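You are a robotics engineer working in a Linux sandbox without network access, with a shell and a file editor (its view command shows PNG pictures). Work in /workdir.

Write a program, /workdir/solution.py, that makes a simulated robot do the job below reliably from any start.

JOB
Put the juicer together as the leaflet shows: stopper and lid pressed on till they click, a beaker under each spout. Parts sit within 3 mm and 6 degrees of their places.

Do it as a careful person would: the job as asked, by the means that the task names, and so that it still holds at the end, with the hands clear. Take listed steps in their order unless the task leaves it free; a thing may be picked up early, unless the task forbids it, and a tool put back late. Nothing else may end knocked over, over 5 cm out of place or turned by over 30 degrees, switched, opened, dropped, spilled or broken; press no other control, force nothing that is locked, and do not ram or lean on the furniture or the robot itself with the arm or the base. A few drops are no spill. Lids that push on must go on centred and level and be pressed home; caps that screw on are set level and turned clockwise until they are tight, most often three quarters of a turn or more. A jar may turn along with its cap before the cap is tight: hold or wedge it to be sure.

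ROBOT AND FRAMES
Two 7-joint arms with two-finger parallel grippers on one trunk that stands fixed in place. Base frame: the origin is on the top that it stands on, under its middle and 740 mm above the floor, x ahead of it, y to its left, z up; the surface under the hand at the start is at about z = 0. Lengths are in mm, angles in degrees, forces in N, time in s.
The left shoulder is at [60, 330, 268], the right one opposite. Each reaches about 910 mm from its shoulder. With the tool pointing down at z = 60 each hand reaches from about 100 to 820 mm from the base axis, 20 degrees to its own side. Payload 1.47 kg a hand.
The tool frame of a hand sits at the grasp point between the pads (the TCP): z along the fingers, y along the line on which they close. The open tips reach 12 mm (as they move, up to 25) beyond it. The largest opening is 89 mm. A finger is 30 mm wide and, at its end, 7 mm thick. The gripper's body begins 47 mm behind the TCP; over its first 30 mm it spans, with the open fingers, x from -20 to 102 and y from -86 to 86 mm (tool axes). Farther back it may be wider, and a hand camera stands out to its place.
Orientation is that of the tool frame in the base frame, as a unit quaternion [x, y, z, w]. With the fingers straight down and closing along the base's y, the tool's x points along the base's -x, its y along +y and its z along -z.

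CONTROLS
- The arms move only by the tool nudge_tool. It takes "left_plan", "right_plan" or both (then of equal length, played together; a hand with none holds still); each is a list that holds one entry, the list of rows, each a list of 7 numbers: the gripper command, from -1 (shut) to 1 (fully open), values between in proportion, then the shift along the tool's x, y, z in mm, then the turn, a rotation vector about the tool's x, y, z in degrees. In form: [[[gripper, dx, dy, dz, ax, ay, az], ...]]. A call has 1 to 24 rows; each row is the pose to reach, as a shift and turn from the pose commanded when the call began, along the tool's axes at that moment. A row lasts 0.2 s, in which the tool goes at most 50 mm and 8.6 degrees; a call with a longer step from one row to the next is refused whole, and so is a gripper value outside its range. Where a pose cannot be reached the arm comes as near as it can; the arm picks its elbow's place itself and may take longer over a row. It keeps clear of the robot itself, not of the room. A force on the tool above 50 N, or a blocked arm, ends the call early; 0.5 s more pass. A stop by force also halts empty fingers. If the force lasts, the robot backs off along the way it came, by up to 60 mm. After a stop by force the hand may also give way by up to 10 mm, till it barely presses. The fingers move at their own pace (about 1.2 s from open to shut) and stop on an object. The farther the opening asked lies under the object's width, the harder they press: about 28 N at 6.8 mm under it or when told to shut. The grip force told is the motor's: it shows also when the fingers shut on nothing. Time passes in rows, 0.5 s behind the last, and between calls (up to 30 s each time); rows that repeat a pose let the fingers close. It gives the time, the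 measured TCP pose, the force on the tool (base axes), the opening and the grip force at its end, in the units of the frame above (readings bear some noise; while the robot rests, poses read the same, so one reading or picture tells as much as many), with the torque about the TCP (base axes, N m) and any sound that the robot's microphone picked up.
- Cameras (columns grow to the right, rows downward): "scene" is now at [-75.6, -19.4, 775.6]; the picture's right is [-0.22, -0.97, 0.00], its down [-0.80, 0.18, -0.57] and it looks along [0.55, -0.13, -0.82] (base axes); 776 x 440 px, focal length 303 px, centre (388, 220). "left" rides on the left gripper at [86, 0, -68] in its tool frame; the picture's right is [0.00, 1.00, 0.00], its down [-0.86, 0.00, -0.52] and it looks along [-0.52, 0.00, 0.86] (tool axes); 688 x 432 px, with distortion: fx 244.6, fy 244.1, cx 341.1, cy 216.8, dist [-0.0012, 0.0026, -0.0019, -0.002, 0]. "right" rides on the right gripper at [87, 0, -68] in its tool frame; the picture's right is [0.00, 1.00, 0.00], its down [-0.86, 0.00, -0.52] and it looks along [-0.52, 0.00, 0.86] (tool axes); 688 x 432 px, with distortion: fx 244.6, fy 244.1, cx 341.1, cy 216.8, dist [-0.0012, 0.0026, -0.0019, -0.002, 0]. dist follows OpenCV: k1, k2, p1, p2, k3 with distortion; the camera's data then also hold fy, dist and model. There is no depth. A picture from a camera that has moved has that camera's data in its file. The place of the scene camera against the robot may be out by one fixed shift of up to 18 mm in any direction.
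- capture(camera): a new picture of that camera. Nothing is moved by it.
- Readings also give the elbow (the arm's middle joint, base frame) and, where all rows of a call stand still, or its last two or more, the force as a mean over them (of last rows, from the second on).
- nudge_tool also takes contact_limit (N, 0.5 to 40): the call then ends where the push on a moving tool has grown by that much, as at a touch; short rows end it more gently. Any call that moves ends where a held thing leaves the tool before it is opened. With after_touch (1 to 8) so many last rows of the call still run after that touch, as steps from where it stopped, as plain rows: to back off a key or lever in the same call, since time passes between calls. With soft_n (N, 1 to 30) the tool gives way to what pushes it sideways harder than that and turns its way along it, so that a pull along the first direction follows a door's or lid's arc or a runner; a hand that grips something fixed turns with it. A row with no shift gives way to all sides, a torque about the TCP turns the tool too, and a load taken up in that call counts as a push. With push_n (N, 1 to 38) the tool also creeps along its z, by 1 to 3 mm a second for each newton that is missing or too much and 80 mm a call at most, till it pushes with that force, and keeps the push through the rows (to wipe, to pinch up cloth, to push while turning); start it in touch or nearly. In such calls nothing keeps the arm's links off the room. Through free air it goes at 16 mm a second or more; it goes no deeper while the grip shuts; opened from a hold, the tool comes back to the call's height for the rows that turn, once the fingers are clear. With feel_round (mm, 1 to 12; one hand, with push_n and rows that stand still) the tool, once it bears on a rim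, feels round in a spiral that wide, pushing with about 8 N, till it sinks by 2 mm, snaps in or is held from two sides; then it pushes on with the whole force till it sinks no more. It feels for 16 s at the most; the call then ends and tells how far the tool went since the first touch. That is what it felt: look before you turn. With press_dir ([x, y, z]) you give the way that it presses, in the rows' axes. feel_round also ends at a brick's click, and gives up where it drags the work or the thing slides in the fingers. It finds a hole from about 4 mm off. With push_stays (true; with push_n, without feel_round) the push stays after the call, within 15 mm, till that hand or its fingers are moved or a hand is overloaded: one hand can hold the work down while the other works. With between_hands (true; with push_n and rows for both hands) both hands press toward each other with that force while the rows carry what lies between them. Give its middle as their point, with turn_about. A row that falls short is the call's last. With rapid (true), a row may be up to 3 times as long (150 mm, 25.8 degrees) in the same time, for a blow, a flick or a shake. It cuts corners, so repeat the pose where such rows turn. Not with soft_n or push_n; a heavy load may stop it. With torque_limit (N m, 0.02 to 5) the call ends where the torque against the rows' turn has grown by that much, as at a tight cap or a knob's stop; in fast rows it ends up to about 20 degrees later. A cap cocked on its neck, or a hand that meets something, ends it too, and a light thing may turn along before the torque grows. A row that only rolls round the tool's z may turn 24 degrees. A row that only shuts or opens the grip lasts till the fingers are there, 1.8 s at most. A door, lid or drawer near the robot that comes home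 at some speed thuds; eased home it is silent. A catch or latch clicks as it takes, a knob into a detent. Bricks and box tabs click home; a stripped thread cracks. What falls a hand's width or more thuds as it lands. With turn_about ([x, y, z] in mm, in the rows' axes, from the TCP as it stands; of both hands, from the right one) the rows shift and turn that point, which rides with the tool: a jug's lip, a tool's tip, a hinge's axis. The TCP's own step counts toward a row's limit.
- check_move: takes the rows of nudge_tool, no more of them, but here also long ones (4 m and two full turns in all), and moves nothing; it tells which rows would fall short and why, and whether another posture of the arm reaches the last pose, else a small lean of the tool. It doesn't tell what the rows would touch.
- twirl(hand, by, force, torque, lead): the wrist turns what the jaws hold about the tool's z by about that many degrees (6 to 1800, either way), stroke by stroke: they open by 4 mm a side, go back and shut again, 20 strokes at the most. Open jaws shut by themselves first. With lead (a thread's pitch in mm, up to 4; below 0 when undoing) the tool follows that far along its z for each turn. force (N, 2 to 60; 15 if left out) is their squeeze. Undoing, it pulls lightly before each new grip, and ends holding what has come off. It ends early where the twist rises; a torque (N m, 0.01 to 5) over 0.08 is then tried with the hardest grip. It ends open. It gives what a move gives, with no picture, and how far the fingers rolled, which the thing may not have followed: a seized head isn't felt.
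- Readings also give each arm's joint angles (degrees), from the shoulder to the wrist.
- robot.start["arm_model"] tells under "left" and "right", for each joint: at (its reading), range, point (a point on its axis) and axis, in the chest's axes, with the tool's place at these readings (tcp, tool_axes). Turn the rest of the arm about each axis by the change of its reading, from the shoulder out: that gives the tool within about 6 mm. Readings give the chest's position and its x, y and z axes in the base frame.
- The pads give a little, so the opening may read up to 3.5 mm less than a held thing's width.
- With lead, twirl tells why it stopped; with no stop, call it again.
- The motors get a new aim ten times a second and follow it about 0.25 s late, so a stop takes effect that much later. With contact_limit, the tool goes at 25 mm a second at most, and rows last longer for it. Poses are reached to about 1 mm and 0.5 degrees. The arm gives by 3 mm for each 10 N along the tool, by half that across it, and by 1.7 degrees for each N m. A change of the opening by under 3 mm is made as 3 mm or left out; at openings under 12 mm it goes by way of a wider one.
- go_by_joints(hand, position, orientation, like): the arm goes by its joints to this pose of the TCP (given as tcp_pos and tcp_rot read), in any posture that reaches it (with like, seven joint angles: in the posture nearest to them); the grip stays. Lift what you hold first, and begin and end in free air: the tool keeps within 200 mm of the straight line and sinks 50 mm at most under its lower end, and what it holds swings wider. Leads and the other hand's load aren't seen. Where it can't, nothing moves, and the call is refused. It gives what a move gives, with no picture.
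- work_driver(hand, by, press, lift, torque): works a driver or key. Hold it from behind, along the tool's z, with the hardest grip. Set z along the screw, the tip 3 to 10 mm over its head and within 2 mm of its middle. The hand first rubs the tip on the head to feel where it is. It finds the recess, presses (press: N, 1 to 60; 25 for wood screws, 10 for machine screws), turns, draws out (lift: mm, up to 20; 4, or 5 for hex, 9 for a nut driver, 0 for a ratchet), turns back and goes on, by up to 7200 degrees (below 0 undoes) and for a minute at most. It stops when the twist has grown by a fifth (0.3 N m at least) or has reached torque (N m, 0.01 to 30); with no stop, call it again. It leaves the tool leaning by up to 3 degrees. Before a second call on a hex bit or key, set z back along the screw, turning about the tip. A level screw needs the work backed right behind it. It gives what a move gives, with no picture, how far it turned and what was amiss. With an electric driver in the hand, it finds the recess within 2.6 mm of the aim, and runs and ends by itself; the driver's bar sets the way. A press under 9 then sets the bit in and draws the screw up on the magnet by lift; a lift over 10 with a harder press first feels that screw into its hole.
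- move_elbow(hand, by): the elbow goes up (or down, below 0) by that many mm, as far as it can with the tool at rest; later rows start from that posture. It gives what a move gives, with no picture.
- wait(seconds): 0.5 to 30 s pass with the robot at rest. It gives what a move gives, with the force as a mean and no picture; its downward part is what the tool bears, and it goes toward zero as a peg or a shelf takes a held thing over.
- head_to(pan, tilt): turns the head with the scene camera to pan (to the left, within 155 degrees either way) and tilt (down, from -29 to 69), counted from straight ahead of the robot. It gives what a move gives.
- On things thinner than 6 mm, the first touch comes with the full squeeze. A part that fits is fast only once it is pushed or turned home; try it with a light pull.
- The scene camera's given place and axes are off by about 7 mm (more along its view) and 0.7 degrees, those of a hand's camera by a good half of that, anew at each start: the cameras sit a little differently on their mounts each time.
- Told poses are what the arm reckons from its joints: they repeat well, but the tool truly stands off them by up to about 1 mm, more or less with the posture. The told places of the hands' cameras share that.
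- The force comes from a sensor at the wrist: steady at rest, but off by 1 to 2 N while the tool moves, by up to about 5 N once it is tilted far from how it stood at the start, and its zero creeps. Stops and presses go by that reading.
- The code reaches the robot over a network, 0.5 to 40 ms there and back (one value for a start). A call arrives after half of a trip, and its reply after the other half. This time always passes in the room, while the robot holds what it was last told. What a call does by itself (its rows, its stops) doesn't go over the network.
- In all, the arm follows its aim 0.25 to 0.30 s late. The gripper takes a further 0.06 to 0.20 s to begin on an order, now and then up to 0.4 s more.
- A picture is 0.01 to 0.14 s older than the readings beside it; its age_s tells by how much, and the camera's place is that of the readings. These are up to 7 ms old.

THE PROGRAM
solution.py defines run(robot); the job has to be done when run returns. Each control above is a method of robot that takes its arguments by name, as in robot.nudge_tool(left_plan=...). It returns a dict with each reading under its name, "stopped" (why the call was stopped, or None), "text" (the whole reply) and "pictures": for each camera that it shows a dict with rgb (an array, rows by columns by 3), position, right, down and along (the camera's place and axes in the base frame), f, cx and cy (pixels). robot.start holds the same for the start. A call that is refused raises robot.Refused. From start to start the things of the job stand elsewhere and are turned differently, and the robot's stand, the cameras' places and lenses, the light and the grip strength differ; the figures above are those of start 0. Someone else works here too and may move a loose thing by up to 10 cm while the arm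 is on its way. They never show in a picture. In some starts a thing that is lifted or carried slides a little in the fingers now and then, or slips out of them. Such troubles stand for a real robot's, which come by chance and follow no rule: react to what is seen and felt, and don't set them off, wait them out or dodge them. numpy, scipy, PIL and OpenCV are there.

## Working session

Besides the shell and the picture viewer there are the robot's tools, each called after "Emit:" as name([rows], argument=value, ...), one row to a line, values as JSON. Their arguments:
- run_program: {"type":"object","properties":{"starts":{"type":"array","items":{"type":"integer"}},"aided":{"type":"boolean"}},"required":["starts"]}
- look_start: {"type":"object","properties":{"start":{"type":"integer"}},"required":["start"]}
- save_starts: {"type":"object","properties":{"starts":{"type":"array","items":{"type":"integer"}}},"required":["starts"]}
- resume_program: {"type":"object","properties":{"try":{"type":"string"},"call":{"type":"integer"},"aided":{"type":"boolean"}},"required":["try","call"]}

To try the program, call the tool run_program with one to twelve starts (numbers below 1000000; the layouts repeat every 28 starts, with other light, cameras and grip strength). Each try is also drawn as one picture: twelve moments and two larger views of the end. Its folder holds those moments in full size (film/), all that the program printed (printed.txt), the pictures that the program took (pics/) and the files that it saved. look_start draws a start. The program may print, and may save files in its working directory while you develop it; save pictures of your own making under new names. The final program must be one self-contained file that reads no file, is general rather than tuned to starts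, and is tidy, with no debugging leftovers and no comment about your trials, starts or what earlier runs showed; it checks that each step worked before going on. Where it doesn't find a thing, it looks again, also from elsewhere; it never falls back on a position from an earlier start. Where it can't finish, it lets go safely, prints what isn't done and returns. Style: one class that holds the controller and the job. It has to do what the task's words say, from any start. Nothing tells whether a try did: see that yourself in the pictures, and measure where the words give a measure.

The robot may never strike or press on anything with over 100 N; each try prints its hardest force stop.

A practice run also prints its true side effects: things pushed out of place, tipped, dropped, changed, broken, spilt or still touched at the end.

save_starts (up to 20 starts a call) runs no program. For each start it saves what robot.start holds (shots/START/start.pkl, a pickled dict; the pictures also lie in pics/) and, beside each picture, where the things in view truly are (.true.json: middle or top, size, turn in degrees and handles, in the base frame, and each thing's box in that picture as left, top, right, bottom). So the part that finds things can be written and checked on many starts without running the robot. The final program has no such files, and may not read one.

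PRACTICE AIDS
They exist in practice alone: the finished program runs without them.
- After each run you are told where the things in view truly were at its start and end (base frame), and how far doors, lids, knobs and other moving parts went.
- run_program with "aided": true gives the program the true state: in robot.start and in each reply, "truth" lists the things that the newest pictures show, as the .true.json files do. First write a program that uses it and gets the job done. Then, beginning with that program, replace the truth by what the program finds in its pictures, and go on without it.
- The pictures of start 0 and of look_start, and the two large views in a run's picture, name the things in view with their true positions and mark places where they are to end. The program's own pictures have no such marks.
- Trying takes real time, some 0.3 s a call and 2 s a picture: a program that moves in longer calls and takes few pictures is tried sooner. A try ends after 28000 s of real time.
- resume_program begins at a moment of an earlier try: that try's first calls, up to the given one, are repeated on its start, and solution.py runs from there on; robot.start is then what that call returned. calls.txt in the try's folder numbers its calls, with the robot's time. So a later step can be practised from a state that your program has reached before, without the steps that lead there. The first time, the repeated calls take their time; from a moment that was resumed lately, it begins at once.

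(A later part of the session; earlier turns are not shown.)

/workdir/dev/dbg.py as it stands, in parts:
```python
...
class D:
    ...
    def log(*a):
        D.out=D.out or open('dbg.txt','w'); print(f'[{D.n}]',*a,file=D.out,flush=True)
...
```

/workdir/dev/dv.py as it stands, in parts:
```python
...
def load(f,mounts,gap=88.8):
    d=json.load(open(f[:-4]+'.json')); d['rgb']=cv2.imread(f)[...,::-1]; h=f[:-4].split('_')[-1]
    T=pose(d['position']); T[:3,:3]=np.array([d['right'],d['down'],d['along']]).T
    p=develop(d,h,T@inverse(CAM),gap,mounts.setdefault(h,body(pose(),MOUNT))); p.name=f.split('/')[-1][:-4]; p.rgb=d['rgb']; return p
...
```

```bash
cd /workdir; sed -n 500,1010p src/d_job.py
```

```text
        D.recognised(self, part, candidates)  #D
        found = choose(candidates, [part.kind], least)
        if found:
            put(part, found[0].pose)
        return bool(found)

    def find_again(self, part, picture=None):
        """Finds a part that is not where it was: in the picture at hand, from above, or on the whole table."""
        if not (picture and self.recognise([picture], part, 0.55)):
            if not self.recognise(self.views_of(part, 3), part, SHOWS):
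                self.survey()

    # ------------------------------------------------------------ choosing a grasp

    def rate_ways(self, hand, part, frames, places, pinches, rise, opening, slack=0):
        """For a part at some poses and sitting so in the tool: costs, and the best ways with and without it."""
        grip, others = GRIPS[part.kind], without(self.things(), part)
        shell, tools = hand_points(opening, tip_reach(grip.width)), frames @ inverse(places)
        stacked = not on_table(part.kind, frames[0])
        margin = 3 * (opening == grip.leave and not stacked) - slack
        ways = ways_out(tools, frames @ pinches, grip.depth, rise)[:1 if stacked else 2 if len(grip.radii) > 1 else 4]

        def rubbing(chosen, paths):
            points = carry(inverse(frames[chosen, None]) @ paths, shell)
            return tightness(distance(points, part.kind, pose(), 5).min((1, 2), initial=5), 1 - 2 * slack, 5)

        still = self.rate(hand, tools[:, None], shell, others, margin)
        still[still < UNFIT] += rubbing(still < UNFIT, tools[still < UNFIT, None])
        loaded, empty = np.tile(still + UNFIT, (2, len(ways), 1))
        for number, way in enumerate(ways):
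            chosen = (still < UNFIT) & (np.maximum(loaded.min(0), empty.min(0)) > still + 3 + number)
            if chosen.any():
                paths = pose(way[chosen]) @ tools[chosen, None]
                cost = self.rate(hand, paths, shell, others, margin) + number
                empty[number, chosen] = cost + rubbing(chosen, paths)
                if not stacked:
                    shifts = pose(np.hstack(np.linspace(way[chosen, :-1], way[chosen, 1:], 4)[1:]))
                    load = carry(shifts @ frames[chosen, None], part_points(part.kind)).reshape(len(cost), -1, 3)
                    cost += np.minimum(self.crowding(load, 0, others + self.fixtures, -1, 10), 60)
                loaded[number, chosen] = cost
        each = np.arange(len(tools))
        return np.maximum(loaded.min(0), empty.min(0)), ways[loaded.argmin(0), each], ways[empty.argmin(0), each]

    def grasp_costs(self, part, frame, rise, opening):
        """The cost of each of a part's grasps at a pose, by hand."""
        options = grasps(part)
        frames = np.tile(frame, (len(options.tools), 1, 1))
        return np.array([self.rate_ways(hand, part, frames, inverse(options.tools), options.pinches, rise, opening)[0]
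                         for hand in HANDS]) + options.costs

    def setting_costs(self, part, goal):
        return self.grasp_costs(part, parting(part, goal), goal.rise, GRIPS[part.kind].leave)

    def taking_costs(self, part):
        cost = self.grasp_costs(part, part.pose, self.pick_rise(part), GRIPS[part.kind].come)
        return cost + [[2 * (hand != self.hand)] for hand in HANDS]

    def pick_rise(self, part):
        return PICK_RISE if on_table(part.kind, part.pose) else self.goal.rise

    def free_spots(self, part, near):
        """Stops on the bare table, the roomiest and nearest to a place first."""
        grid = np.mgrid[160:560:20, -700:500:20, 20:21].reshape(3, -1).T.astype(float)
        room = np.min([distance(grid, thing.kind, thing.pose, 200)
                       for thing in without(self.things(), part) + self.fixtures] + [self.clutter_distance(grid)], 0)
        room -= norm(part_points(part.kind)[:, :2]).max()
        merit = np.where(room > 12, np.minimum(room, 70) - 0.2 * norm(grid[:, :2] - near), -np.inf)
        spots = []
        while len(spots) < 5 and np.isfinite(merit.max()):
            spots.append(grid[merit.argmax(), :2])
            merit[norm(grid[:, :2] - spots[-1]) < 70] = -np.inf
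        return [table_goal(*place, yaw) for place in spots for yaw in range(0, PERIOD.get(part.kind, 90), 90)]

    def plan(self, part, goal):
        """The hand and grasp that bring a part to its goal, or to a stop from where that can be done."""
        taking, setting = self.taking_costs(part), self.setting_costs(part, goal)
        D.log('plan', part.kind, 'taking', taking.min(1), 'setting', setting.min(1))  #D
        if part.kind == 'beaker' and goal.final and setting.min() > 12:
            starts = [(push.cost + 10, stop, self.setting_costs(part, stop)) for push, stop in self.push_starts(part)]
            D.log('  push starts', [(round(c), round(s.min())) for c, _, s in starts])  #D
            _, goal, setting = min([(0, goal, setting)] + starts, key=lambda entry: entry[0] + entry[2].min())
        best, enough = best_grasp(part.kind, taking, setting), taking.min() + setting.min() + 30
        for stop in self.free_spots(part, MIDDLE) if max(taking.min(), setting.min()) < UNFIT else ():
            if best.cost < enough:
                break
            there = self.setting_costs(part, stop)
            first = best_grasp(part.kind, taking, there)
            first.cost = max(first.cost, best_grasp(part.kind, there, setting).cost) + 15
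            D.log('  stop', seat(stop)[:2, 3], first.cost)  #D
            if first.cost < best.cost:
                best, goal = first, stop
        D.log('  ->', best.hand, round(best.cost, 1), 'lean', grasps(part).leans[best.index], goal.final)  #D
        if best.cost >= UNFIT:
            raise RuntimeError(f'no hand can bring the {part.kind} to its place')
        return best, goal

    def best_push(self, kind, starts, ends, tools, others):
        """The cheapest of some pushes, each given by a thing's poses before and after and the tool's pose after."""
        opening = PUSHES[kind].opening if kind in PUSHES else 0
        shell, back = hand_points(opening), (starts - ends)[:, :3, 3]
        back *= 1 + 14 / norm(back)[:, None]
        paths = pose(np.stack([0 * back, back / 2, back, back + (0, 0, 40), back + (0, 0, 80)], 1)) @ tools[:, None]
        cost = self.either_hand(paths, shell, others) + norm(back) / 20
        for frames, poses, least in ((ends, paths[:, :1], -4), (starts, paths[:, 2:], 4)):
            points = carry(inverse(frames[:, None]) @ poses, shell)
            cost += UNFIT * (distance(points, kind, pose(), 10).min((1, 2)) < least)
        swept = carry(np.linspace(starts, ends, 4, axis=1), part_points(kind)).reshape(len(tools), -1, 3)
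        cost += self.crowding(swept, 0, others + self.fixtures, 0, 8)
        side, best = np.unravel_index(cost.argmin(), cost.shape)
        return Record(cost=cost.min(), hand=list(HANDS)[side], path=paths[best], opening=opening, end=ends[best])

    def plan_push(self, part, place):
        """The way to push a beaker from a place to its goal. The fingers centre it if it stands a little aside."""
        way = (seat(self.goal)[:3, 3] - place)[:2]
        turns = np.array([turn for turn in range(-45, 46, 15) if norm(way) * abs(np.sin(np.radians(turn))) < 2.5])
        options = pushes('beaker', seat(self.goal), np.degrees(np.arctan2(way[1], way[0])) + turns, norm(way) + 0.1)
        return self.best_push('beaker', *options, without(self.things(), part))

    def plan_shove(self, holder):
        """The way to push the stopper's holder off the beakers' places with the shut fingers; None if it is off."""
        beakers = carry(beaker_places(self.base.pose), circle(26, 8, count=72)).reshape(-1, 3)
        if distance(beakers, 'holder', holder.pose).min() > 3:
            return None
        options = []
        for start in holder.pose @ upright(yaw=np.arange(0, 360, 90)):
            clear = [end for end in start @ upright(x=np.arange(SHOVE - self.shoved, 0, -2))
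                     if distance(beakers, 'holder', end).min() > 4]
            for end in clear[-6:][:1]:
                for (heading, behind), lean in product(((0, 15), (90, 8), (180, 15), (270, 8)), range(-30, 31, 15)):
                    tool = tool_pose((-22.5 - behind, 0, 6 + abs(lean) / 4), heading, lean) @ upright(z=-tip_reach(0))
                    options.append((start, end, end @ tool))
        return options and self.best_push('holder', *np.swapaxes(options, 0, 1), without(self.things(), holder))

    def beaker_trouble(self, base):
        """With the base at some pose: the cost of pushing in the harder beaker, once the juicer is built."""
        others = assembled(base, 'beaker') + self.leaflets + self.holders()
        return max(self.best_push('beaker', *pushes('beaker', place, HEADINGS, 45), others).cost
                   for place in beaker_places(base))

    def plan_shift(self):
        """The way to push the bare base to where both beakers can be brought in; None if that is not needed.

        It is never pushed on the side of its switch.
        """
        base, options, now = self.base, [], self.beaker_trouble(self.base.pose)
        for turn, length in product(range(140, 401, 20), (25, SHOVE)) if now > 18 else ():
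            end = base.pose @ upright(yaw=turn) @ upright(x=length, yaw=-turn)
            push = self.best_push('base', *pushes('base', end, [yaw_of(end) + turn], length),
                                  without(self.things(), base))
            if push.cost < UNFIT:
                options.append((push.cost / 3 + self.beaker_trouble(end), push))
        D.log('shift', round(now), [(round(c), (p.end - base.pose)[:2, 3]) for c, p in options])  #D
        cost, push = min(options, key=lambda option: option[0], default=(np.inf, None))
        return push if cost < min(now - 8, UNFIT) else None

    def push_starts(self, part):
        """The best few stops from which a beaker can be pushed to its goal, each with that push."""
        places = np.vstack([circle(length, 0, *seat(self.goal)[:2, 3], 24) for length in (25, 45, 70, 110)])
        room = np.min([distance(places + (0, 0, 50), thing.kind, thing.pose)
                       for thing in without(self.things(), part) + self.fixtures], 0)
        starts = [(self.plan_push(part, place), table_goal(*place[:2])) for place in places[room > 36]]
        return sorted((start for start in starts if start[0].cost < UNFIT), key=lambda start: start[0].cost)[:8]

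    # ------------------------------------------------------------ taking and setting down

    def fail(self, tool, trouble):
        """Ends a step, and keeps the hand at work from poses like this one where it can."""
        self.barred[self.hand].append(tool)
        raise RuntimeError(trouble)

    def holds(self):
        return self.gap(self.held.hand) > 0.6 * GRIPS[self.held.part.kind].width

    def check_hold(self):
        if not self.holds():
            raise RuntimeError(f'the {self.held.part.kind} slipped out of the fingers')

    def still_there(self, part, planned):
        """Looks at a part that the hand is coming for. If it is not where it was, backs out and finds it."""
        picture = self.look(self.hand)
        seen = self.track(picture, part, doubt(part), 6)
        moved = twist(inverse(planned) @ part.pose)
        if seen is not False and norm(moved[:3]) < 8 and norm(moved[3:]) < 8:
            return True
        self.back_out()
        if not seen:
            self.find_again(part, picture)
        return False

    def take(self, part, hand, index):
        """Takes a part with a grasp. Gives False if it does not stand where the grasp was chosen."""
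        grip, planned, options = GRIPS[part.kind], part.pose, grasps(part)
        grasp, pinch = options.tools[index], options.pinches[index]
        _, (way_out,), (way_in,) = self.rate_ways(hand, part, planned[None], inverse(grasp)[None], pinch[None],
                                                  self.pick_rise(part), grip.come)
        self.travel(hand, pose(way_in[5]) @ planned @ grasp, grip.come)
        for stage in ((5, 3), (3, 1, 0)):
            if not self.still_there(part, planned):
                return False
            if not self.feel_along(hand, pose(way_in[list(stage)]) @ part.pose @ grasp):
                self.fail(planned @ grasp, f'the fingers met something on their way to the {part.kind}')
        self.grip(hand, 0)
        if abs(self.gap(hand) - grip.width) > 3.5:
            self.grip(hand, min(max(grip.come, self.gap(hand) + 10), WIDE))
            self.fail(planned @ grasp, f'the fingers did not close on the {part.kind}')
        self.learn_held(part, hand, inverse(grasp), pinch)
        part.pressed = False
        if not self.leave(hand, self.aim[hand], way_out):
            self.fail(planned @ grasp, f'the {part.kind} did not come away')
        return True

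    def holding_at(self, goal, turn):
        """The tool's pose with the held part at a goal, turned so about its axis."""
        return parting(self.held.part, goal) @ upright(yaw=turn) @ inverse(self.held.place)

    def carry_over(self, goal):
        """Brings the held part over a goal. Gives its turn there, the way in and the way out."""
        hand, part = self.held.hand, self.held.part
        turns = np.arange(0, 360, PERIOD.get(part.kind, 15))
        places, pinches = (np.tile(frame, (len(turns), 1, 1)) for frame in (self.held.place, self.held.pinch))
        for slack in (0, 2.5):
            cost, ways_in, ways_back = self.rate_ways(hand, part, parting(part, goal) @ upright(yaw=turns), places,
                                                      pinches, goal.rise, GRIPS[part.kind].leave, slack)
            best = cost.argmin()
            D.log('carry', part.kind, round(cost.min(), 1), 'turn', turns[best], ways_in[best, 3], ways_back[best, 3])  #D
            if cost[best] < UNFIT:
                self.travel(hand, pose(ways_in[best, 5]) @ self.holding_at(goal, turns[best]), 0)
                return turns[best], ways_in[best], ways_back[best]
        raise RuntimeError(f'the {part.kind} cannot be set down there as it sits in the fingers')

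    def line_up(self, goal):
        """Looks at the held part and its goal, and moves till the one hovers right over the other."""
        hand, chosen = self.held.hand, None
        for _ in range(8):
            picture = self.look(hand)
            self.check_hold()
            self.see_held(picture)
            if chosen:
                if goal.final and self.see_juicer(picture) and goal.support is not self.base:
                    self.track(picture, goal.support, RIDING, 1)
                target = pose(chosen[1][5]) @ self.holding_at(goal, chosen[0])
                change = twist(inverse(self.aim[hand]) @ target)
                if norm(change[:3]) < 15 and norm(change[3:]) < 8:
                    if self.glide(hand, target) and norm(change[:3]) < 4 and norm(change[3:]) < 2.5:
                        return chosen
                    continue
            chosen = self.carry_over(goal)
        raise RuntimeError(f'the {self.held.part.kind} does not come to rest over its place')

    def lower(self, goal, home, way):
        """Lowers the held part along a way till it rests, and presses a stopper in. Gives whether it is home."""
        hand, part = self.held.hand, self.held.part
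        proud = SNAP_TRAVEL.get(part.kind, 0) * goal.final
        if (self.feel_along(hand, pose([*way, (0, 0, proud + 6)]) @ home)
                and self.feel_along(hand, [home], 1.5, 4) and not (goal.final and part.kind in LET_DOWN)):
            self.feel_along(hand, [raised(home, -6)], 1.5, 4)
        self.check_hold()
        short = self.tool(hand)[:3, 3] - home[:3, 3]
        D.log('set', part.kind, 'short', short, self.reading[hand + '_contact_force'])  #D
        if norm(short[:2]) > 4 or not -4.5 < short[2] < proud + 5.5:
            return part.clicked
        if part.kind == 'stopper' and goal.final:
            self.press(hand, part, 30)
            return part.clicked or -5 < self.tool(hand)[2, 3] - home[2, 3] < 3
        return True

    def set_down(self, goal):
        """Brings the held part to a goal, feels it go home, and lets go."""
        hand, part = self.held.hand, self.held.part
        for aside in TRIES:
            turn, way_in, way_out = self.line_up(goal)
            home = pose((*aside, 0)) @ self.holding_at(goal, turn)
            if self.lower(goal, home, way_in[[5, 3] if any(aside) else [3]]):
                break
            self.back_out()
        else:
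            self.fail(home, f'the {part.kind} does not go into its place')
        self.grip(hand, GRIPS[part.kind].leave)
        self.held = None
        put(part, seat(goal) @ upright(yaw=turn))
        self.leave(hand, self.aim[hand], way_out)

    def press(self, hand, part, most):
        """Pushes down in small steps till a part clicks or the force has grown by so much, and eases off."""
        rest, start = self.lift_force(hand), self.aim[hand]
        for depth in np.arange(2, 40, 2):
            if part.clicked or self.lift_force(hand) - rest > most or self.tool(hand)[2, 3] < start[2, 3] - 12:
                break
            self.glide(hand, raised(start, -depth))
            D.log('  press', self.tool(hand)[2, 3].round(1), round(self.lift_force(hand) - rest, 1))  #D
        self.glide(hand, raised(start, self.tool(hand)[2, 3] - start[2, 3]), 6)

    def press_on(self, part):
        """Presses a part home with the finger tips, in its middle."""
        opening, top, headings = PRESSES[part.kind]
        tools = part.pose @ tool_pose((0, 0, top + tip_reach(opening)), headings)
        paths = raised(tools[:, None], np.linspace(3, 75, 4))
        cost = self.either_hand(paths, hand_points(opening), self.things())
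        side, best = np.unravel_index(cost.argmin(), cost.shape)
        if cost.min() >= UNFIT:
            raise RuntimeError(f'no hand reaches the {part.kind} to press it')
        self.travel(list(HANDS)[side], paths[best, -1], opening)
        part.pressed = True
        if self.feel_along(self.hand, [raised(tools[best], 8)]):
            self.glide(self.hand, raised(tools[best], -5), 1.5, touch=4)
            D.log('press_on', round(self.tool(self.hand)[2, 3] - tools[best, 2, 3], 1))  #D
            self.press(self.hand, part, 36)
        self.back_out()

    def push(self, part, push):
        """Pushes a thing as planned. Gives False if it or the juicer does not stand where it was."""
        before, planned = self.base.pose, part.pose
        self.travel(push.hand, push.path[-1], push.opening)
        self.see_juicer(self.look(push.hand))
        if norm(carry(self.base.pose @ inverse(before), push.end[None, :3, 3])[0] - push.end[:3, 3]) > 6:
            return False
        if not self.still_there(part, planned):
            return False
        put(self.base, before)
        done = (self.feel_along(push.hand, push.path[[4, 2]])
                and self.feel_along(push.hand, push.path[:1], 3, 25 if part is self.base else 6))
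        put(part, push.end if done else planned)
        self.back_out()
        if not done and part is not self.base:
            self.fail(push.path[0], f'the hand met something while pushing the {part.kind}')
        return True

    def push_in(self, part, push):
        """Pushes a beaker most of the way, measures it, and pushes on in the same way by what is left."""
        way = (push.end - part.pose)[:3, 3]
        short = pose(-way * min(0.5, 12 / norm(way)))
        push.path[0], push.end = short @ push.path[0], short @ push.end
        if not (self.push(part, push) and self.measure(part, self.views_of(part, 2))):
            return False
        left = (seat(self.goal) - part.pose)[:3, 3] * (1, 1, 0)
        if left @ way < norm(way) or norm((part.pose - push.end)[:2, 3]) > 6:
            return True
        push.path[0], push.end = pose(left) @ push.path[0], seat(self.goal)
        return self.push(part, push)

    def recover(self):
        """After a failed step: backs out, sets down what is still held, and finds the part again."""
        self.back_out()
        for stop in self.free_spots(self.held.part, self.tool(self.hand)[:2, 3]) if self.held else ():
            if self.held and self.holds():
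                try:
                    self.set_down(stop)
                except RuntimeError:
                    self.back_out()
        if self.held:
            self.let_go()
        if any(part is self.part for part in self.loose):
            self.find_again(self.part)

    def let_go(self):
        """Opens the fingers where the hand is, after lowering what they hold till it stands on something."""
        hand, part = self.held.hand, self.held.part
        if self.holds():
            self.feel_along(hand, [raised(self.aim[hand], -self.aim[hand][2, 3])])
        self.grip(hand, min(self.gap(hand) + 14, WIDE))
        frame = self.tool(hand) @ self.held.place
        self.held = None
        put(part, upright(*middle(part.kind, frame)[:2], 0, yaw_of(frame)))
        self.back_out()

    # ------------------------------------------------------------ the steps

    def begin(self, step):
        """Sets a step's goal, and its part: the loose one of that kind that is nearest."""
        kind, support, offset, rise = step
        while not (self.base and any(part.kind == kind for part in self.loose)):
            if self.tours >= 6:
                raise RuntimeError(f'the {kind if self.base else "base"} is not to be seen')
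            self.survey()
        support = next(thing for thing in self.things() if thing.kind == support)
        self.goal = Record(support=support, offset=offset, rise=rise, final=True)
        self.part = min((part for part in self.loose if part.kind == kind),
                        key=lambda part: norm(part.pose[:2, 3] - seat(self.goal)[:2, 3]))
        return self.part

    def is_home(self, part, limit):
        error = inverse(seat(self.goal)) @ part.pose
        turn = wrap(yaw_of(error)) * (PERIOD.get(part.kind) == 360)
        return norm(error[:2, 3]) < limit and abs(error[2, 3]) < limit and tilt_of(error) < 4 and abs(turn) < 5

    def measure(self, part, pictures):
        """Measures how a part that was let go stands to the juicer. Gives whether the pictures show that."""
        standing, places = on_table(part.kind, part.pose), []
        for picture in pictures:
            if (self.see_juicer(picture) or not standing) and self.track(picture, part, doubt(part), 5):
                places.append(inverse(self.base.pose) @ part.pose)
        if places:
            places[-1][:3, 3] = np.mean([place[:3, 3] for place in places], 0)
            put(part, self.base.pose @ places[-1])
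        D.measured(self, part, places)  #D
        return bool(places)

    def bring(self, part):
        """Brings a part to its goal or nearer to it. Gives whether it should now be there."""
        left = (seat(self.goal) - part.pose)[:3, 3]
        near = part.kind == 'beaker' and norm(left) < 120 and tilt_of(part.pose) < 5
        if near:
            push = self.plan_push(part, part.pose[:3, 3])
            D.log('push', push.hand, round(push.cost, 1), left[:2])  #D
            if push.cost < UNFIT:
                return self.push_in(part, push)
        grasp, goal = self.plan(part, self.goal)
        if not self.take(part, grasp.hand, grasp.index):
            return False
        if near and goal.final and norm(left) < 6:      # a small shift is truest from where the hand found it
            goal = table_goal(*part.pose[:2, 3] + left[:2])
        self.set_down(goal)
        return goal.final or part.kind == 'beaker'

    def built_in(self, part):
        """Whether the juicer, as it will stand when a part is wanted, leaves a hand much less room for it."""
        loose, now, built = self.loose, self.taking_costs(part).min(), assembled(self.base.pose, part.kind)[1:]
        self.loose = [thing for thing in loose if all(thing.kind != other.kind for other in built)] + built
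        later = self.taking_costs(part).min()
        self.loose = loose
        D.log('built in', part.kind, round(now), round(later))  #D
        return now < min(later - 25, UNFIT)

    def make_room(self):
        """Moves the holder or the base if a beaker would have no room, or a part that the juicer would box in.

        Gives whether anything was to be moved.
        """
        for holder in self.holders():
            push, start = self.plan_shove(holder), holder.pose
            if push and push.cost < UNFIT:
                self.part, self.goal = holder, table_goal(*push.end[:2, 3])
                self.shoved += self.push(holder, push) * norm((push.end - start)[:2, 3])
                return True
        push = self.tours < 3 and self.plan_shift()
        if push:
            if self.push(self.base, push):
                self.survey()
            return True
        for part in without(self.loose, self.part, *self.holders()):
            if apart(part, self.base) < 450 and self.built_in(part):
                for stop in self.free_spots(part, MIDDLE)[:1]:
                    self.part, self.goal = part, stop
                    self.bring(part)
                    return True
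        return False

    def attempt(self, step, number):
        """One go at a step. Gives whether the part is then in its place."""
        part = self.begin(step)
        if number < 6 and not self.placed and self.make_room():
            return False
        limit = 0.1 * number + (1.5 if part.kind == 'beaker' else 3)
        if not part.clicked and (part.pressed or not self.is_home(part, limit)) and not self.bring(part):
            return False
        if not (part.clicked or (part.kind != 'beaker' and self.measure(part, [self.look(self.hand)]))
                or self.measure(part, self.views_of(part, 2))):
            self.find_again(part)
            return False
        for _ in range(2):
            if part.kind in SNAP_TRAVEL and not part.clicked and self.is_home(part, limit + 2):
                self.press_on(part)
        if not (part.clicked if part.kind in SNAP_TRAVEL else self.is_home(part, limit)):
            return False
        self.loose = without(self.loose, part)
        self.placed[step] = part
        if part.kind != 'beaker':
            put(part, upright(*seat(self.goal)[:3, 3], yaw_of(part.pose)))
            self.base.riders.append(part)
        return True

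    def do_step(self, step):
        """Tries a step till it is done. Gives whether it is."""
        troubled = False
        for number in range(14):
            try:
                if troubled:
                    self.recover()
                troubled = False
                if self.attempt(step, number):
                    D.stage(self, step[0])  #D
                    return True
            except RuntimeError as trouble:
                print(f'{step[0]}: {trouble}')
                D.trouble(self, trouble)  #D
                troubled = True
        return False

    def run(self):
        """Does the steps in their order, checks the first beaker again, and leaves the hands clear."""
        done = all(self.do_step(step) for step in STEPS)
        if done:
            self.loose.append(self.placed.pop(STEPS[-2]))
            done = self.do_step(STEPS[-2])
        print('The juicer is put together.' if done else
              'Not done: ' + ', '.join(step[0] for step in STEPS if step not in self.placed))
        try:
            self.back_out()
            if self.held:
                self.recover()
            for hand in (self.hand, OTHER[self.hand]):
                self.park(hand)
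        except RuntimeError as trouble:
            print(f'The hands are not parked: {trouble}')


def run(robot):
    JuicerJob(robot).run()
```

```bash
cd /workdir; cat dev/dbg.py; cat dev/build.py; cat dev/lg.sh; cat dev/ed.py; cat dev/t40.py; cat dev/t19.py
```

```text
import os, time, pickle, sys
os.environ['OMP_NUM_THREADS']='1'
cv2.setNumThreads(1)
np.set_printoptions(precision=1,suppress=True,linewidth=200,legacy='1.25')
class D:
    n=0; t0=time.time(); pics=[]; land=[]; fails=0; out=None; stages=[]
    def log(*a):
        D.out=D.out or open('dbg.txt','w'); print(f'[{D.n}]',*a,file=D.out,flush=True)
    def call(j,c,a):
        D.n+=1; r=j.reading
        if r.get('stopped') and 'as much as was asked' not in r['stopped']: D.log('STOPPED',c,r['stopped'],j.tool(j.hand)[:3,3])
        if r.get('heard'): D.log('heard',r['heard'])
    def route(h,c,legs):
        if c>25: D.log("route",h,round(c,1),legs and [(len(l.joints),round(float(l.room.min()))) for l in legs])
    def landed(j,h,q=None):
        e=twist(j.tool(h)@inverse(j.aim[h])); e[:3]=j.tool(h)[:3,3]-j.aim[h][:3,3]; D.land.append((D.n,h,q is not None,e,j.joints(h),j.reading[h+'_contact_force'],j.tool(h)))
        if norm(e[:2])>2.5 or (q is not None and abs(q-j.joints(h)).max()>20): D.log('LANDED',h,e,j.joints(h),q)
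    def look(j,p,reply):
        D.n+=1; p.n=D.n; p.gap=j.gap(p.hand)
        D.pics.append(dict(n=D.n,hand=p.hand,tool=p.tool,gap=p.gap,mount=p.mount.pose.copy(),things=[(t.kind,t.pose.copy()) for t in j.things()],held=j.held and (j.held.part.kind,j.held.place.copy(),j.held.pinch),table=j.table.get(p.hand),truth=reply.get("truth")))
    def note(p,kind,frame,tag,fit):
        next(e for e in D.pics if e['n']==p.n).setdefault('fits',[]).append((kind,frame.copy(),tag,fit))
    def tracked(j,p,t,before,fit,w):
        D.log('track',t.kind+'+'*bool(t.riders),p.hand[0],f'[{p.n}] fit {fit:.2f} w {w:.0f}',twist(inverse(before)@t.pose)); D.note(p,t.kind,t.pose,'track',fit)
    def held(j,p,exp,tag,f):
        h=j.held; D.log('held',h.part.kind,f'gap {p.gap} {tag} {f:.2f}',twist(inverse(exp@h.pinch)@h.seen.pose@h.pinch)); D.note(p,h.part.kind,h.seen.pose,tag,f)
    def show(t): return f'{t.fit:.2f}@{middle(t.kind,t.pose)}t{tilt_of(t.pose):.0f}'
    def recognised(j,part,c): D.log('recognise',part.kind,*map(D.show,c))
    def measured(j,part,places):
        e=inverse(seat(j.goal))@part.pose; D.log('sits',part.kind,len(places),e[:3,3],f'tilt {tilt_of(e):.1f} turn {yaw_of(e):.1f}')
    def surveyed(j,c):
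        D.log('survey wall',j.walls,{h:twist(m.pose) for h,m in j.mounts.items()})
        for t in j.things():
            if t in () or any(t is x for x in c): D.log('    ',t.kind,D.show(t),round(float(yaw_of(t.pose)),1),'next',[round(float(x.fit),2) for x in c if x.kind==t.kind and not any(x is y for y in j.things())])
        for t in j.leaflets: D.log('    ',t.kind,t.pose[:2,3],round(float(yaw_of(t.pose)),1))
        pickle.dump((j.heights,j.walls,[(t.kind,t.pose) for t in j.things()],j.arms),open(f'map{j.tours}.pkl','wb'))
    def trouble(j,t):
        D.fails+=1; D.log('TROUBLE',t); D.save()
        if D.fails>MAXFAIL: raise SystemError('too many troubles')
    def save(): pickle.dump((D.pics,D.land),open('log.pkl','wb'))
    def stage(j,s):
        D.log('== done',s,'clock',j.reading['clock'],'real',round(time.time()-D.t0),'cpu',round(time.process_time())); D.save()
        D.log('   base',j.base.pose[:2,3],round(float(yaw_of(j.base.pose)),2))
        if s==STOPAFTER: raise SystemError('stop')
MAXFAIL=5; STOPAFTER=None
_run=run
def run(robot):
    try: _run(robot)
    except SystemError as e: print('ABORT',e)
    finally: D.save()
import sys,glob,re
s=''.join(open(f).read() for f in sorted(glob.glob('/workdir/src/[a-e]_*.py')))
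if 'final' in sys.argv: s=''.join(l for l in s.splitlines(True) if not l.rstrip().endswith('#D'))
else: s+='\n'+open('/workdir/dev/dbg.py').read()+'\n'+'\n'.join(sys.argv[1:])+'\n'
s=re.sub(r'\n{4,}','\n\n\n',s)
open('/workdir/solution.py','w').write(s); compile(s,'solution.py','exec'); print(len(s.splitlines()),'lines')
#!/bin/bash
# lg.sh run from to : compact log
awk -v a=$2 -v b=$3 '{n=substr($1,2)+0} n>=a && n<=b' runs/$1/dbg.txt | grep -v "  press\|   stop \|slid 0\|  base \[" | sed -e 's/  */ /g; s/-0\. /0 /g; s/-0\.\]/0]/g; s/ 0\. / 0 /g; s/ 0\. / 0 /g' | cut -c1-${4:-150}
A,B,C,J=('/workdir/src/'+f for f in ('a_geom.py','b_model.py','c_vis.py','d_job.py'))
def sub(f,a,b):
    s=open(f).read(); assert s.count(a)==1,(f,a,s.count(a)); open(f,'w').write(s.replace(a,b))
def cut(f,a,z,b):
    s=open(f).read(); assert s.count(a)==1,(f,a,s.count(a)); i=s.index(a); k=s.index(z,i+1); open(f,'w').write(s[:i]+b+s[k:])
from t19 import *
np.set_printoptions(precision=1,suppress=True,linewidth=200,legacy='1.25')
def show(t): return f'{t.fit:.2f}@{middle(t.kind,t.pose)}t{tilt_of(t.pose):.0f}y{np.degrees(np.arctan2(t.pose[1,2],t.pose[0,2])):.0f}'
def case(run,ns,kind,at):
    j,e,L=state(run,ns[0]); ps=[runpic(run,n) for n in ns]
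    part=min((t for t in j.things() if t.kind==kind),key=lambda t:norm(t.pose[:2,3]-at)); others=without(j.things(),part)
    return j,ps,part,others
if __name__=='__main__':
    ims=[]
    for run,ns,kind,at in (('020_start149',(316,318,321),'beaker',(224,262)),('020_start152',(73,75,77),'stopper',(392,-540)),('020_start152',(289,292,296),'pusher',(253,383)),('020_start140',(251,253,255),'strainer',(493,34))):
        j,ps,part,others=case(run,ns,kind,at); t0=time.time()
        S=strays(ps,j.heights,others+j.fixtures); print(kind,at,S[:5])
        for p in ps:
            t=size_up_lying([p],kind,at,others); print('  single',show(t)); ims.append(overlay(p,[t],size=300,pad=25))
        t=size_up_lying(ps,kind,at,others); print('  all',show(t),time.time()-t0)
    mont(ims,cols=3)
from t13 import *
def state(run,n):
    P,L=pickle.load(open(f'/workdir/runs/{run}/log.pkl','rb')); e=[p for p in P if p['n']<=n][-1]
    j=fake(int(run.split('start')[1])%28); T=[body(f,STANDING,k) for k,f in e['things']]
    j.base=[t for t in T if t.kind=='base'][0]; j.leaflets=[t for t in T if t.kind=='leaflet']; j.loose=without(T,j.base,*j.leaflets)
    j.heights,w,_,j.arms=pickle.load(open(f'/workdir/runs/{run}/map1.pkl','rb')); j.walls[0]=np.ravel(w)[0]; j.room=clutter_room(j.heights)
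    return j,e,L
if __name__=='__main__':
    j,e,L=state('016_start62',556)
    for l in L:
        if 553<=l[0]<=567:
            R=rooms(j,'right',l[6][None],hand_points(56),j.things()); print(l[0],l[6][:3,3],np.array(l[4]),l[5],{k:round(float(v[0])) for k,v in R.items() if v[0]<25})
    mont([overlay(runpic('016_start62',n),[j.base],full=True,size=688,draw=False) for n in (555,561,569,595)])
```

```bash
cd /workdir; for s in 140 142 163; do echo == $s; grep -n "shift\|LANDED\|STOPPED" runs/020_start$s/dbg.txt | cut -c1-260 | head -8; done; cat > dev/t41.py <<'E'
import pickle,sys,numpy as np
np.set_printoptions(precision=1,suppress=True,linewidth=200,legacy='1.25')
run,a,b=sys.argv[1],int(sys.argv[2]),int(sys.argv[3])
P,L=pickle.load(open(f'/workdir/runs/{run}/log.pkl','rb'))
for l in L:
    if a<=l[0]<=b: print(l[0],l[1][0],l[6][:3,3],'err',l[3],'F',np.array(l[5]))
E
grep -n "nudge" runs/020_start140/calls.txt | sed -n 1,30p | cut -c1-200
```

```text
== 140
1:[18] LANDED left [ 0.  -0.5  0.3  0.3  0.1 -0. ] [-35.1  -2.3  17.4  89.3   0.4  93.   11.7] [-14.4  -2.3  -2.9  89.5  -0.1  92.9  12.1]
27:[81] shift 133 [(119, array([-20.9, -13.7])), (120, array([-36.8, -24.1])), (15, array([ -7.2, -23.9])), (118, array([-12.7, -42.1])), (8, array([  1.4, -25. ])), (8, array([  2.5, -43.9])), (8, array([  9.9, -23. ])), (8, array([ 17.3, -40.4])), (228, arra
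30:[90] LANDED right [-4.4 11.2  2.   0.8  0.2  0.7] [ 32.9  20.3   0.4 117.7 -13.3  44.2 -70.9] None
31:[91] LANDED right [  4.5 -11.8  -2.6  -1.   -0.3  -0.4] [ 35.4  21.7   0.2 116.4 -15.1  45.5 -66.2] None
46:[123] shift 13 []
89:[190] LANDED right [ 1.1  3.9 14.5  0.4 -0.5  0.3] [ 25.3  19.8   2.4  98.5  -0.1  61.1 -31.2] None
91:[193] LANDED right [ -1.   -4.2 -14.6  -0.2   0.7   0. ] [ 24.8  20.3   2.3  98.9  -0.1  61.6 -31.7] None
== 142
15:[29] shift 339 [(126, array([-14. ,  20.7])), (121, array([-24.6,  36.5])), (132, array([-20.2,  14.7])), (139, array([-24.9,  -1.7])), (147, array([-22.8, -10.2])), (248, array([ 14. , -20.7])), (258, array([ 24.6, -36.5])), (248, array([ 20.2, -14.7])), (
32:[73] shift 104 [(107, array([-13.6,  21. ])), (110, array([-24. ,  36.9])), (106, array([-20.,  15.])), (108, array([-35.1,  26.5])), (105, array([-23.9,   7.3])), (108, array([-42.1,  12.8])), (105, array([-25. ,  -1.3])), (105, array([-43.9,  -2.3])), (10
== 163
15:[29] shift 243 [(244, array([ 11.6, -22.1])), (250, array([ 20.4, -39. ])), (245, array([ 18.5, -16.8])), (246, array([ 32.5, -29.6])), (246, array([23.1, -9.5])), (30, array([ 40.7, -16.7])), (35, array([25., -1.])), (23, array([44. , -1.8])), (33, array([
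38:[78] shift 6 []
157:[287] STOPPED nudge_tool stopped in row 2 (right hand): the held thing left the tool; the commanded pose is now the measured one [239.4 -72.3 248.4]
31:31 75.5 s nudge_tool
36:36 80.6 s nudge_tool
37:37 84.5 s nudge_tool
38:38 86.7 s nudge_tool
39:39 87.7 s nudge_tool
40:40 89.6 s nudge_tool
41:41 90.4 s nudge_tool
52:52 115.2 s nudge_tool
57:57 120.3 s nudge_tool
58:58 124.1 s nudge_tool
59:59 127.8 s nudge_tool
60:60 129.2 s nudge_tool
61:61 131.1 s nudge_tool
62:62 131.9 s nudge_tool
65:65 139.3 s nudge_tool
71:71 148.4 s nudge_tool
76:76 153.1 s nudge_tool
77:77 157.1 s nudge_tool
78:78 160.4 s nudge_tool
79:79 161.8 s nudge_tool
80:80 163.8 s nudge_tool
81:81 164.5 s nudge_tool
85:85 188.4 s nudge_tool
88:88 189.4 s nudge_tool
89:89 193.2 s nudge_tool
90:90 196.6 s nudge_tool
91:91 197.7 s nudge_tool
92:92 199.7 s nudge_tool
93:93 200.4 s nudge_tool
96:96 207.4 s nudge_tool
```

```bash
cd /workdir; python3 dev/t41.py 020_start140 85 94; python3 dev/t41.py 020_start140 185 196; echo; python3 dev/t41.py 020_start142 30 42; dev/lg.sh 020_start142 29 130 200 | grep -v "^\[[0-9]*\] *\(bowl\|cage\|lid\|pusher\|beaker\|auger\|strainer\|leaflet\|stopper\) " | head -30; echo;  python3 dev/t41.py 020_start163 30 44
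```

```text
88 r [487.1 -50.2 152.1] err [ 0.3 -0.6 -0.1 -0.1  0.1  0. ] F [-0.1 -0.3 -0.4]
89 r [486.6 -50.1  72. ] err [-0.2 -0.5 -0.2 -0.1  0.1  0. ] F [ 0.  -0.2  0.1]
90 r [497.8 -74.3  74.2] err [-4.4 11.2  2.   0.8  0.2  0.7] F [-6.4 13.3  1. ]
91 r [491.3 -61.4  69.6] err [  4.5 -11.8  -2.6  -1.   -0.3  -0.4] F [-0.3 -0.4 -0.2]
92 r [486.9 -49.3 152.4] err [ 0.1  0.3  0.2  0.  -0.2 -0.4] F [-0.5  0.  -0.4]
93 r [487.  -49.5 152.2] err [ 0.2  0.1 -0.  -0.  -0.  -0.4] F [-0.5 -0.1 -0.6]
94 r [456.4   2.3 181.8] err [-0.6 -0.2 -0.4  0.  -0.2  0. ] F [-0.2 -0.5 -0.2]
185 r [560.5 -70.6 188.4] err [ 0.6  0.8  7.1  0.2 -0.3 -0. ] F [-2.  -1.3 10.7]
186 r [560.4 -70.5 188.2] err [ 0.5  0.9  8.9  0.1 -0.4 -0. ] F [-2.7 -1.6 13.2]
187 r [560.6 -70.1 187.6] err [ 0.7  1.3 10.3  0.2 -0.3  0.2] F [-5.7 -2.  16.3]
188 r [560.6 -69.7 187.3] err [ 0.7  1.7 12.   0.2 -0.4  0.2] F [-4.8 -2.  18.1]
189 r [560.7 -69.3 187.2] err [ 0.8  2.1 13.9  0.3 -0.6  0.2] F [-5.2 -1.4 19.8]
190 r [561.  -67.5 185.8] err [ 1.1  3.9 14.5  0.4 -0.5  0.3] F [-7.  -0.6 20.7]
191 r [560.1 -70.7 186.1] err [ 0.2  0.7  0.3  0.4 -0.2  0.2] F [-5.4  1.5 20.9]
193 r [558.9 -75.6 177.2] err [ -1.   -4.2 -14.6  -0.2   0.7   0. ] F [-0.2  0.   0.2]
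195 r [557.5 -75.4 187.3] err [-0.3  0.5  0.1 -0.   0.   0.1] F [ 0.1 -0.5  0.2]
196 r [551.  -78.7 226. ] err [0.  1.1 0.1 0.1 0.1 0.1] F [-0.1  0.   0.3]

31 l [ 200.9 -120.8  293.8] err [-0.2 -0.4 -0.2  0.2 -0.3 -0.1] F [-0.1  0.3  0.1]
32 l [  90.9 -119.7  154.2] err [-0.2  0.7  0.2  0.2 -0.3  0. ] F [-0.3  0.   0.1]
35 l [  91.4 -119.8  154.4] err [ 0.3  0.6  0.4  0.2 -0.1  0. ] F [-0.1  0.   0. ]
36 l [  90.8 -120.    73.6] err [-0.3  0.4 -0.4  0.2 -0.1  0. ] F [0.2 0.1 0. ]
38 l [  90.9 -120.3   73.7] err [-0.2  0.1 -0.3  0.  -0.4  0.1] F [-0.1  0.   0. ]
39 l [  90.6 -119.7  153.8] err [-0.5  0.7 -0.2 -0.3 -0.3 -0.2] F [-0.2  0.1  0. ]
40 l [  90.6 -119.9  154.2] err [-0.5  0.5  0.2 -0.3 -0.3 -0.2] F [-0.2  0.2 -0.1]
41 l [ 200.7 -119.9  294.7] err [ 0.1  0.   0.5 -0.1  0.   0.1] F [ 0.1  0.1 -0.1]
42 l [478.5 114.2 336.2] err [-0.4 -2.1 -0.   0.   0.  -0.2] F [-0.2  0.2 -0.1]
[29] recognise holder
[29] survey wall [745, 995] {'right': array([ 4.5, 0.3, 1.9, 0.4, -0.2, -0.2]), 'left': array([-0.2, 1.1, 1.5, -0.2, 0 , -0.1])}
[29] base 0.78@[ 186.6 -147.7 99. ]t0 -16.0 next [0.1]
[29] shift 339 [(126, array([-14. , 20.7])), (121, array([-24.6, 36.5])), (132, array([-20.2, 14.7])), (139, array([-24.9, -1.7])), (147, array([-22.8, -10.2])), (248, array([ 14. , -20.7])), (258, ar
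[33] track base l [33] fit 0.73 w 942 [ 2.6 1. 0 0 0 0 ]
[34] track base l [34] fit 0.74 w 949 [ 0.6 0.1 0 0 0 6.3]
[73] recognise holder
[73] survey wall [745, 995] {'right': array([ 4.6, 0.3, 1.9, 0.3, -0.2, -0.2]), 'left': array([-0.2, 1.1, 1.5, -0.2, 0 , -0.1])}
[73] base 0.78@[ 190.2 -149.3 99. ]t0 -17.0 next []
[73] shift 104 [(107, array([-13.6, 21. ])), (110, array([-24. , 36.9])), (106, array([-20., 15.])), (108, array([-35.1, 26.5])), (105, array([-23.9, 7.3])), (108, array([-42.1, 12.8])), (105, array([
[77] track base l [77] fit 0.77 w 1216 [-1. 0.5 0 0 0 -0.1]
[78] track base l [78] fit 0.78 w 1211 [0 -0.4 0 0 0 -0.1]
[122] recognise holder
[122] survey wall [745, 995] {'right': array([ 4.6, 0.3, 1.9, 0.3, -0.2, -0.2]), 'left': array([-0.2, 1. , 1.5, -0.2, 0 , -0.1])}
[122] base 0.81@[ 190.6 -149.7 99. ]t0 -16.9 next []
[122] built in strainer 0 0
[122] built in beaker 1 1
[122] built in stopper 4 4
[122] built in auger 0 0
[122] built in pusher 0 0
[122] built in cage 0 0
[122] plan bowl taking [ 2.3 245.3] setting [0. 0.]
[122] -> right 2.7 lean -15 True
[127] track bowl r [127] fit 0.65 w 1849 [ 0.2 -1. 0 0 0 0 ]
[130] track bowl r [130] fit 0.61 w 1813 [ 0.3 -0.2 0 0 0 0 ]

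31 l [178.4 -10.7 292.1] err [-0.5  0.3 -0.1  0.1 -0.2 -0.1] F [-0.3  0.  -0.6]
32 l [ 124.2 -106.   151.8] err [ 0.3  0.3 -0.4  0.2 -0.2  0.2] F [ 0.   0.1 -0.8]
35 l [ 124.1 -106.3  151.9] err [ 0.2  0.  -0.3 -0.  -0.1  0.1] F [ 0.2 -0.3 -0.6]
36 l [ 123.8 -106.6   72.1] err [-0.1 -0.3 -0.1  0.1 -0.1  0.2] F [-0.2 -0.4 -0.5]
38 l [ 124.  -105.8   72.1] err [ 0.1  0.5 -0.1 -0.2 -0.1 -0.1] F [-0.1 -0.4 -0.4]
39 l [ 123.5 -106.1  151.3] err [-0.4  0.2 -0.9 -0.  -0.1  0.1] F [-0.4  0.2 -0.7]
40 l [ 123.4 -106.1  151.5] err [-0.5  0.2 -0.7  0.1 -0.1  0.2] F [-0.4 -0.2 -0.7]
41 l [136.7 -94.7 177.2] err [-0.1 -0.1 -0.4 -0.3 -0.1  0.4] F [-0.3 -0.4 -0.3]
42 l [147.3 -81.2 202.6] err [-0.6  0.1 -0.1  0.1 -0.   0.3] F [-0.4 -0.6 -0.7]
43 l [156.9 -66.  226.2] err [-0.8  0.1 -0.6  0.1  0.1  0.3] F [-0.4 -0.2 -0.6]
44 l [165.6 -48.9 249.3] err [-0.5  0.2 -0.4  0.1 -0.   0.3] F [-0.2 -0.5 -0.8]
```

```bash
cd /workdir; grep "shift" runs/020_start147/dbg.txt | sed 's/array//g; s/  */ /g' | cut -c1-700; grep -n "base 0\.\|TROUBLE\|== done" runs/020_start147/dbg.txt | cut -c1-150; cat dev/t13.py; cat dev/t8.py
```

```text
[30] shift 111 [(220, ([ 1.7, 24.9])), (225, ([ 3. , 43.9])), (226, ([-6.9, 24. ])), (295, ([-12.2, 42.3])), (237, ([-14.7, 20.2])), (367, ([-25.9, 35.6])), (239, ([-20.7, 14. ])), (367, ([-36.5, 24.6])), (225, ([-24.3, 6. ])), (287, ([-42.7, 10.6]))]
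4:[30]      base 0.80@[ 196.3 -489.4   99. ]t0 126.0 next []
39:[61] == done bowl clock 128.1 real 268 cpu 41
58:[94] == done stopper clock 166.2 real 325 cpu 43
74:[123] == done cage clock 201.8 real 384 cpu 46
90:[151] == done strainer clock 239.9 real 451 cpu 49
105:[183] == done auger clock 283.1 real 520 cpu 52
142:[255] TROUBLE the lid does not go into its place
172:[318] == done lid clock 463.9 real 824 cpu 66
198:[358] == done pusher clock 518.2 real 893 cpu 70
203:[358] TROUBLE no hand can bring the beaker to its place
208:[366] TROUBLE no hand can bring the beaker to its place
213:[372] TROUBLE no hand can bring the beaker to its place
218:[378] TROUBLE no hand can bring the beaker to its place
223:[384] TROUBLE no hand can bring the beaker to its place
228:[390] TROUBLE no hand can bring the beaker to its place
233:[396] TROUBLE no hand can bring the beaker to its place
from t8 import *
def rooms(j,hand,tools,shell,things):
    """per tool pose: dict of rooms"""
    arm=j.arms[hand]; q,m=solve(arm,tools); st=strain(arm,q,m); P=carry(tools,shell); S=link_spheres(arm,q)[:,5:]; Rr=LINK_RADII[5:]
    R={'reach':np.where(st<UNFIT,50,-50)}
    for tag,p,r in (('h',P,0),('a',S,Rr)):
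        R[tag+'.clut']=(j.clutter_distance(p)-r).min(1)+8
        for t in things: R[tag+'.'+t.kind+str(int(t.pose[1,3]))]=(distance(p,t.kind,t.pose,150)-r).min(1)-(1 if tag=='h' else 6)
        o=j.arms[OTHER[hand]]
        for n,v in (('tab',p[...,2]-2),('wall',j.wall_distance(p)-4),('sh',norm(p-arm.points[1])-106),('post',distance(p,'post',pose(),200)-6),('col',distance(p,'column',arm.foot,200)-18),('ocol',distance(p,'column',o.foot,200)-50),('oarm',np.min([norm(p-c)-x-50 for c,x in zip(o.waiting,LINK_RADII)],0))):
            R[tag+'.'+n]=(v-r).min(1)
    return R
def why(j,tools,shell,things,label=lambda i:i,top=2):
    for hand in HANDS:
        R=rooms(j,hand,tools,shell,things); M=np.array(list(R.values())); w=M.min(0)
        for i in np.argsort(-w)[:top]: print('    ',hand,label(i),{k:round(float(v[i])) for k,v in R.items() if v[i]<15})
def upto(L,n):
    j=fake(L)
    for st in STEPS[:n]:
        part=j.begin(st); part.pose=seat(j.goal); j.loose=without(j.loose,part); j.placed[st]=part
    return j,j.begin(STEPS[n])
def why_grasp(j,part,frame,opening):
    o=grasps(part); g=GRIPS[part.kind]; print('  ',part.kind,frame[:3,3])
    why(j,frame@o.tools,hand_points(opening,tip_reach(g.width)),without(j.things(),part),lambda i:(o.leans[i],int(yaw_of(frame@o.pinches[i]))))
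def why_push(j,part):
    t=seat(j.goal)[:3,3]; T=pushes('beaker',seat(j.goal),HEADINGS,45)[2]; print('   push to',t)
    why(j,T,hand_points(28),without(j.things(),part),lambda i:(HEADINGS[i//12],PUSH_LEANS[i%12]),3)
if __name__=='__main__':
    j,p=upto(25,8); why_grasp(j,p,p.pose,74); print([(t['name'],t['centre']) for t in TR.things(25) if t['centre'][1]>380])
    j,p=upto(8,8); why_push(j,p); why_grasp(j,p,seat(j.goal),68)
    j,p=upto(0,7); why_push(j,p); why_grasp(j,p,seat(j.goal),68)
    for L in (22,25):
        j,p=upto(L,1); why_grasp(j,p,p.pose,40); j.placed={}; why_grasp(j,p,p.pose,40)
from dv import *
import dv
np.set_printoptions(precision=0,legacy='1.25')
V='-v' in sys.argv
class D:
    log=staticmethod(lambda *a: V and print('      ',*a))
dv.D=D
class R: pass
def fake(L):
    r=R(); r.start=TR.start(L); j=JuicerJob(r); T=true_things(L)
    j.base=[t for t in T if t.kind=='base'][0]; j.loose=without(T,j.base)
    G=np.moveaxis(np.mgrid[GROUND],0,-1); H=np.zeros(G.shape[:2])
    for t in TR.things(L):
        if t['name']=='stopper holder': j.loose.append(body(upright(*t['centre'][:2],0,t['yaw']),STANDING,'holder'))
        elif t['name']=='leaflet': j.leaflets.append(body(upright(*t['centre'][:2],0,t['yaw']+90)@upright(-96.5)@LEANING,STANDING,'leaflet'))
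        elif t['name'] not in NAMES:
            l=(np.dstack([G,0*H])-[*t['centre'][:2],0])@upright(yaw=t['yaw'])[:3,:3]
            m=(abs(l[...,0])<t['size'][0]/2+8)&(abs(l[...,1])<t['size'][1]/2+8); H[m]=np.maximum(H[m],np.clip((l[m][:,1]/t['size'][1]+0.5),0,1)*t['size'][2]+10 if t['name']=='leaflet' else t['foot_top_z'][1]+10)
    H[footprints(j.things()+j.fixtures,20)]=0; j.heights=H; j.walls=[745,895 if L==7 else 995]; j.room=clutter_room(H)
    real=[f for f in sorted(glob.glob('/workdir/runs/*/map1.pkl')) if int(f.split('start')[1].split('/')[0])%28==L]
    if real: j.heights,w=pickle.load(open(real[-1],"rb"))[:2]; j.walls[0]=np.ravel(w)[0]; j.heights[footprints(j.leaflets,20)]=0; j.room=clutter_room(j.heights)
    j.real=bool(real); return j
if __name__=='__main__':
  for L in [int(a) for a in sys.argv[1:] if a!='-v']:
    j=fake(L); out=[]; t0=time.time()
    j.begin(STEPS[0])
    for p in j.holders():
        q=j.plan_shove(p)
        if q: out.append(f'SHOVE{q.hand[0]}{q.cost:.0f}{(q.end-p.pose)[:2,3]}'); p.pose=q.end
    out.append(f'T{j.beaker_trouble(j.base.pose):.0f}'); q=j.plan_shift()
    if q: out.append(f'SHIFT{q.hand[0]}{q.cost:.0f}{(q.end-j.base.pose)[:2,3]}'); j.base.pose=q.end
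    for p in without(j.loose,j.part,*j.holders()):
        if apart(p,j.base)<450 and j.built_in(p):
            stop=j.free_spots(p,MIDDLE)[0]; g,goal=j.plan(p,stop); out.append(f'EARLY {p.kind}{g.cost:.0f}{seat(goal)[:2,3]}'); p.pose=seat(goal)
    for st in STEPS:
        part=j.begin(st); o=st[0][:4]+':'
        for n in range(3):
            try:
                if part.kind=='beaker' and norm(part.pose[:2,3]-seat(j.goal)[:2,3])<120:
                    p=j.plan_push(part,part.pose[:3,3])
                    if p.cost<UNFIT: o+=f'PUSH{p.hand[0]}{p.cost:.0f}'; j.hand=p.hand; break
                g,goal=j.plan(part,j.goal); o+=f'{g.hand[0]}{g.cost:.0f}/{grasps(part).leans[g.index]}'; j.hand=g.hand
                if goal.final: break
                o+='>'; part.pose=seat(goal)
            except RuntimeError as e: o+='XXXXX'; break
        out.append(o); part.pose=seat(j.goal); j.loose=without(j.loose,part); j.placed[st]=part
    print(L,'R'*j.real,*out,f'{time.time()-t0:.0f}s',flush=True)
    import resource; print('  MB',resource.getrusage(0).ru_maxrss//1024) if V else 0
```

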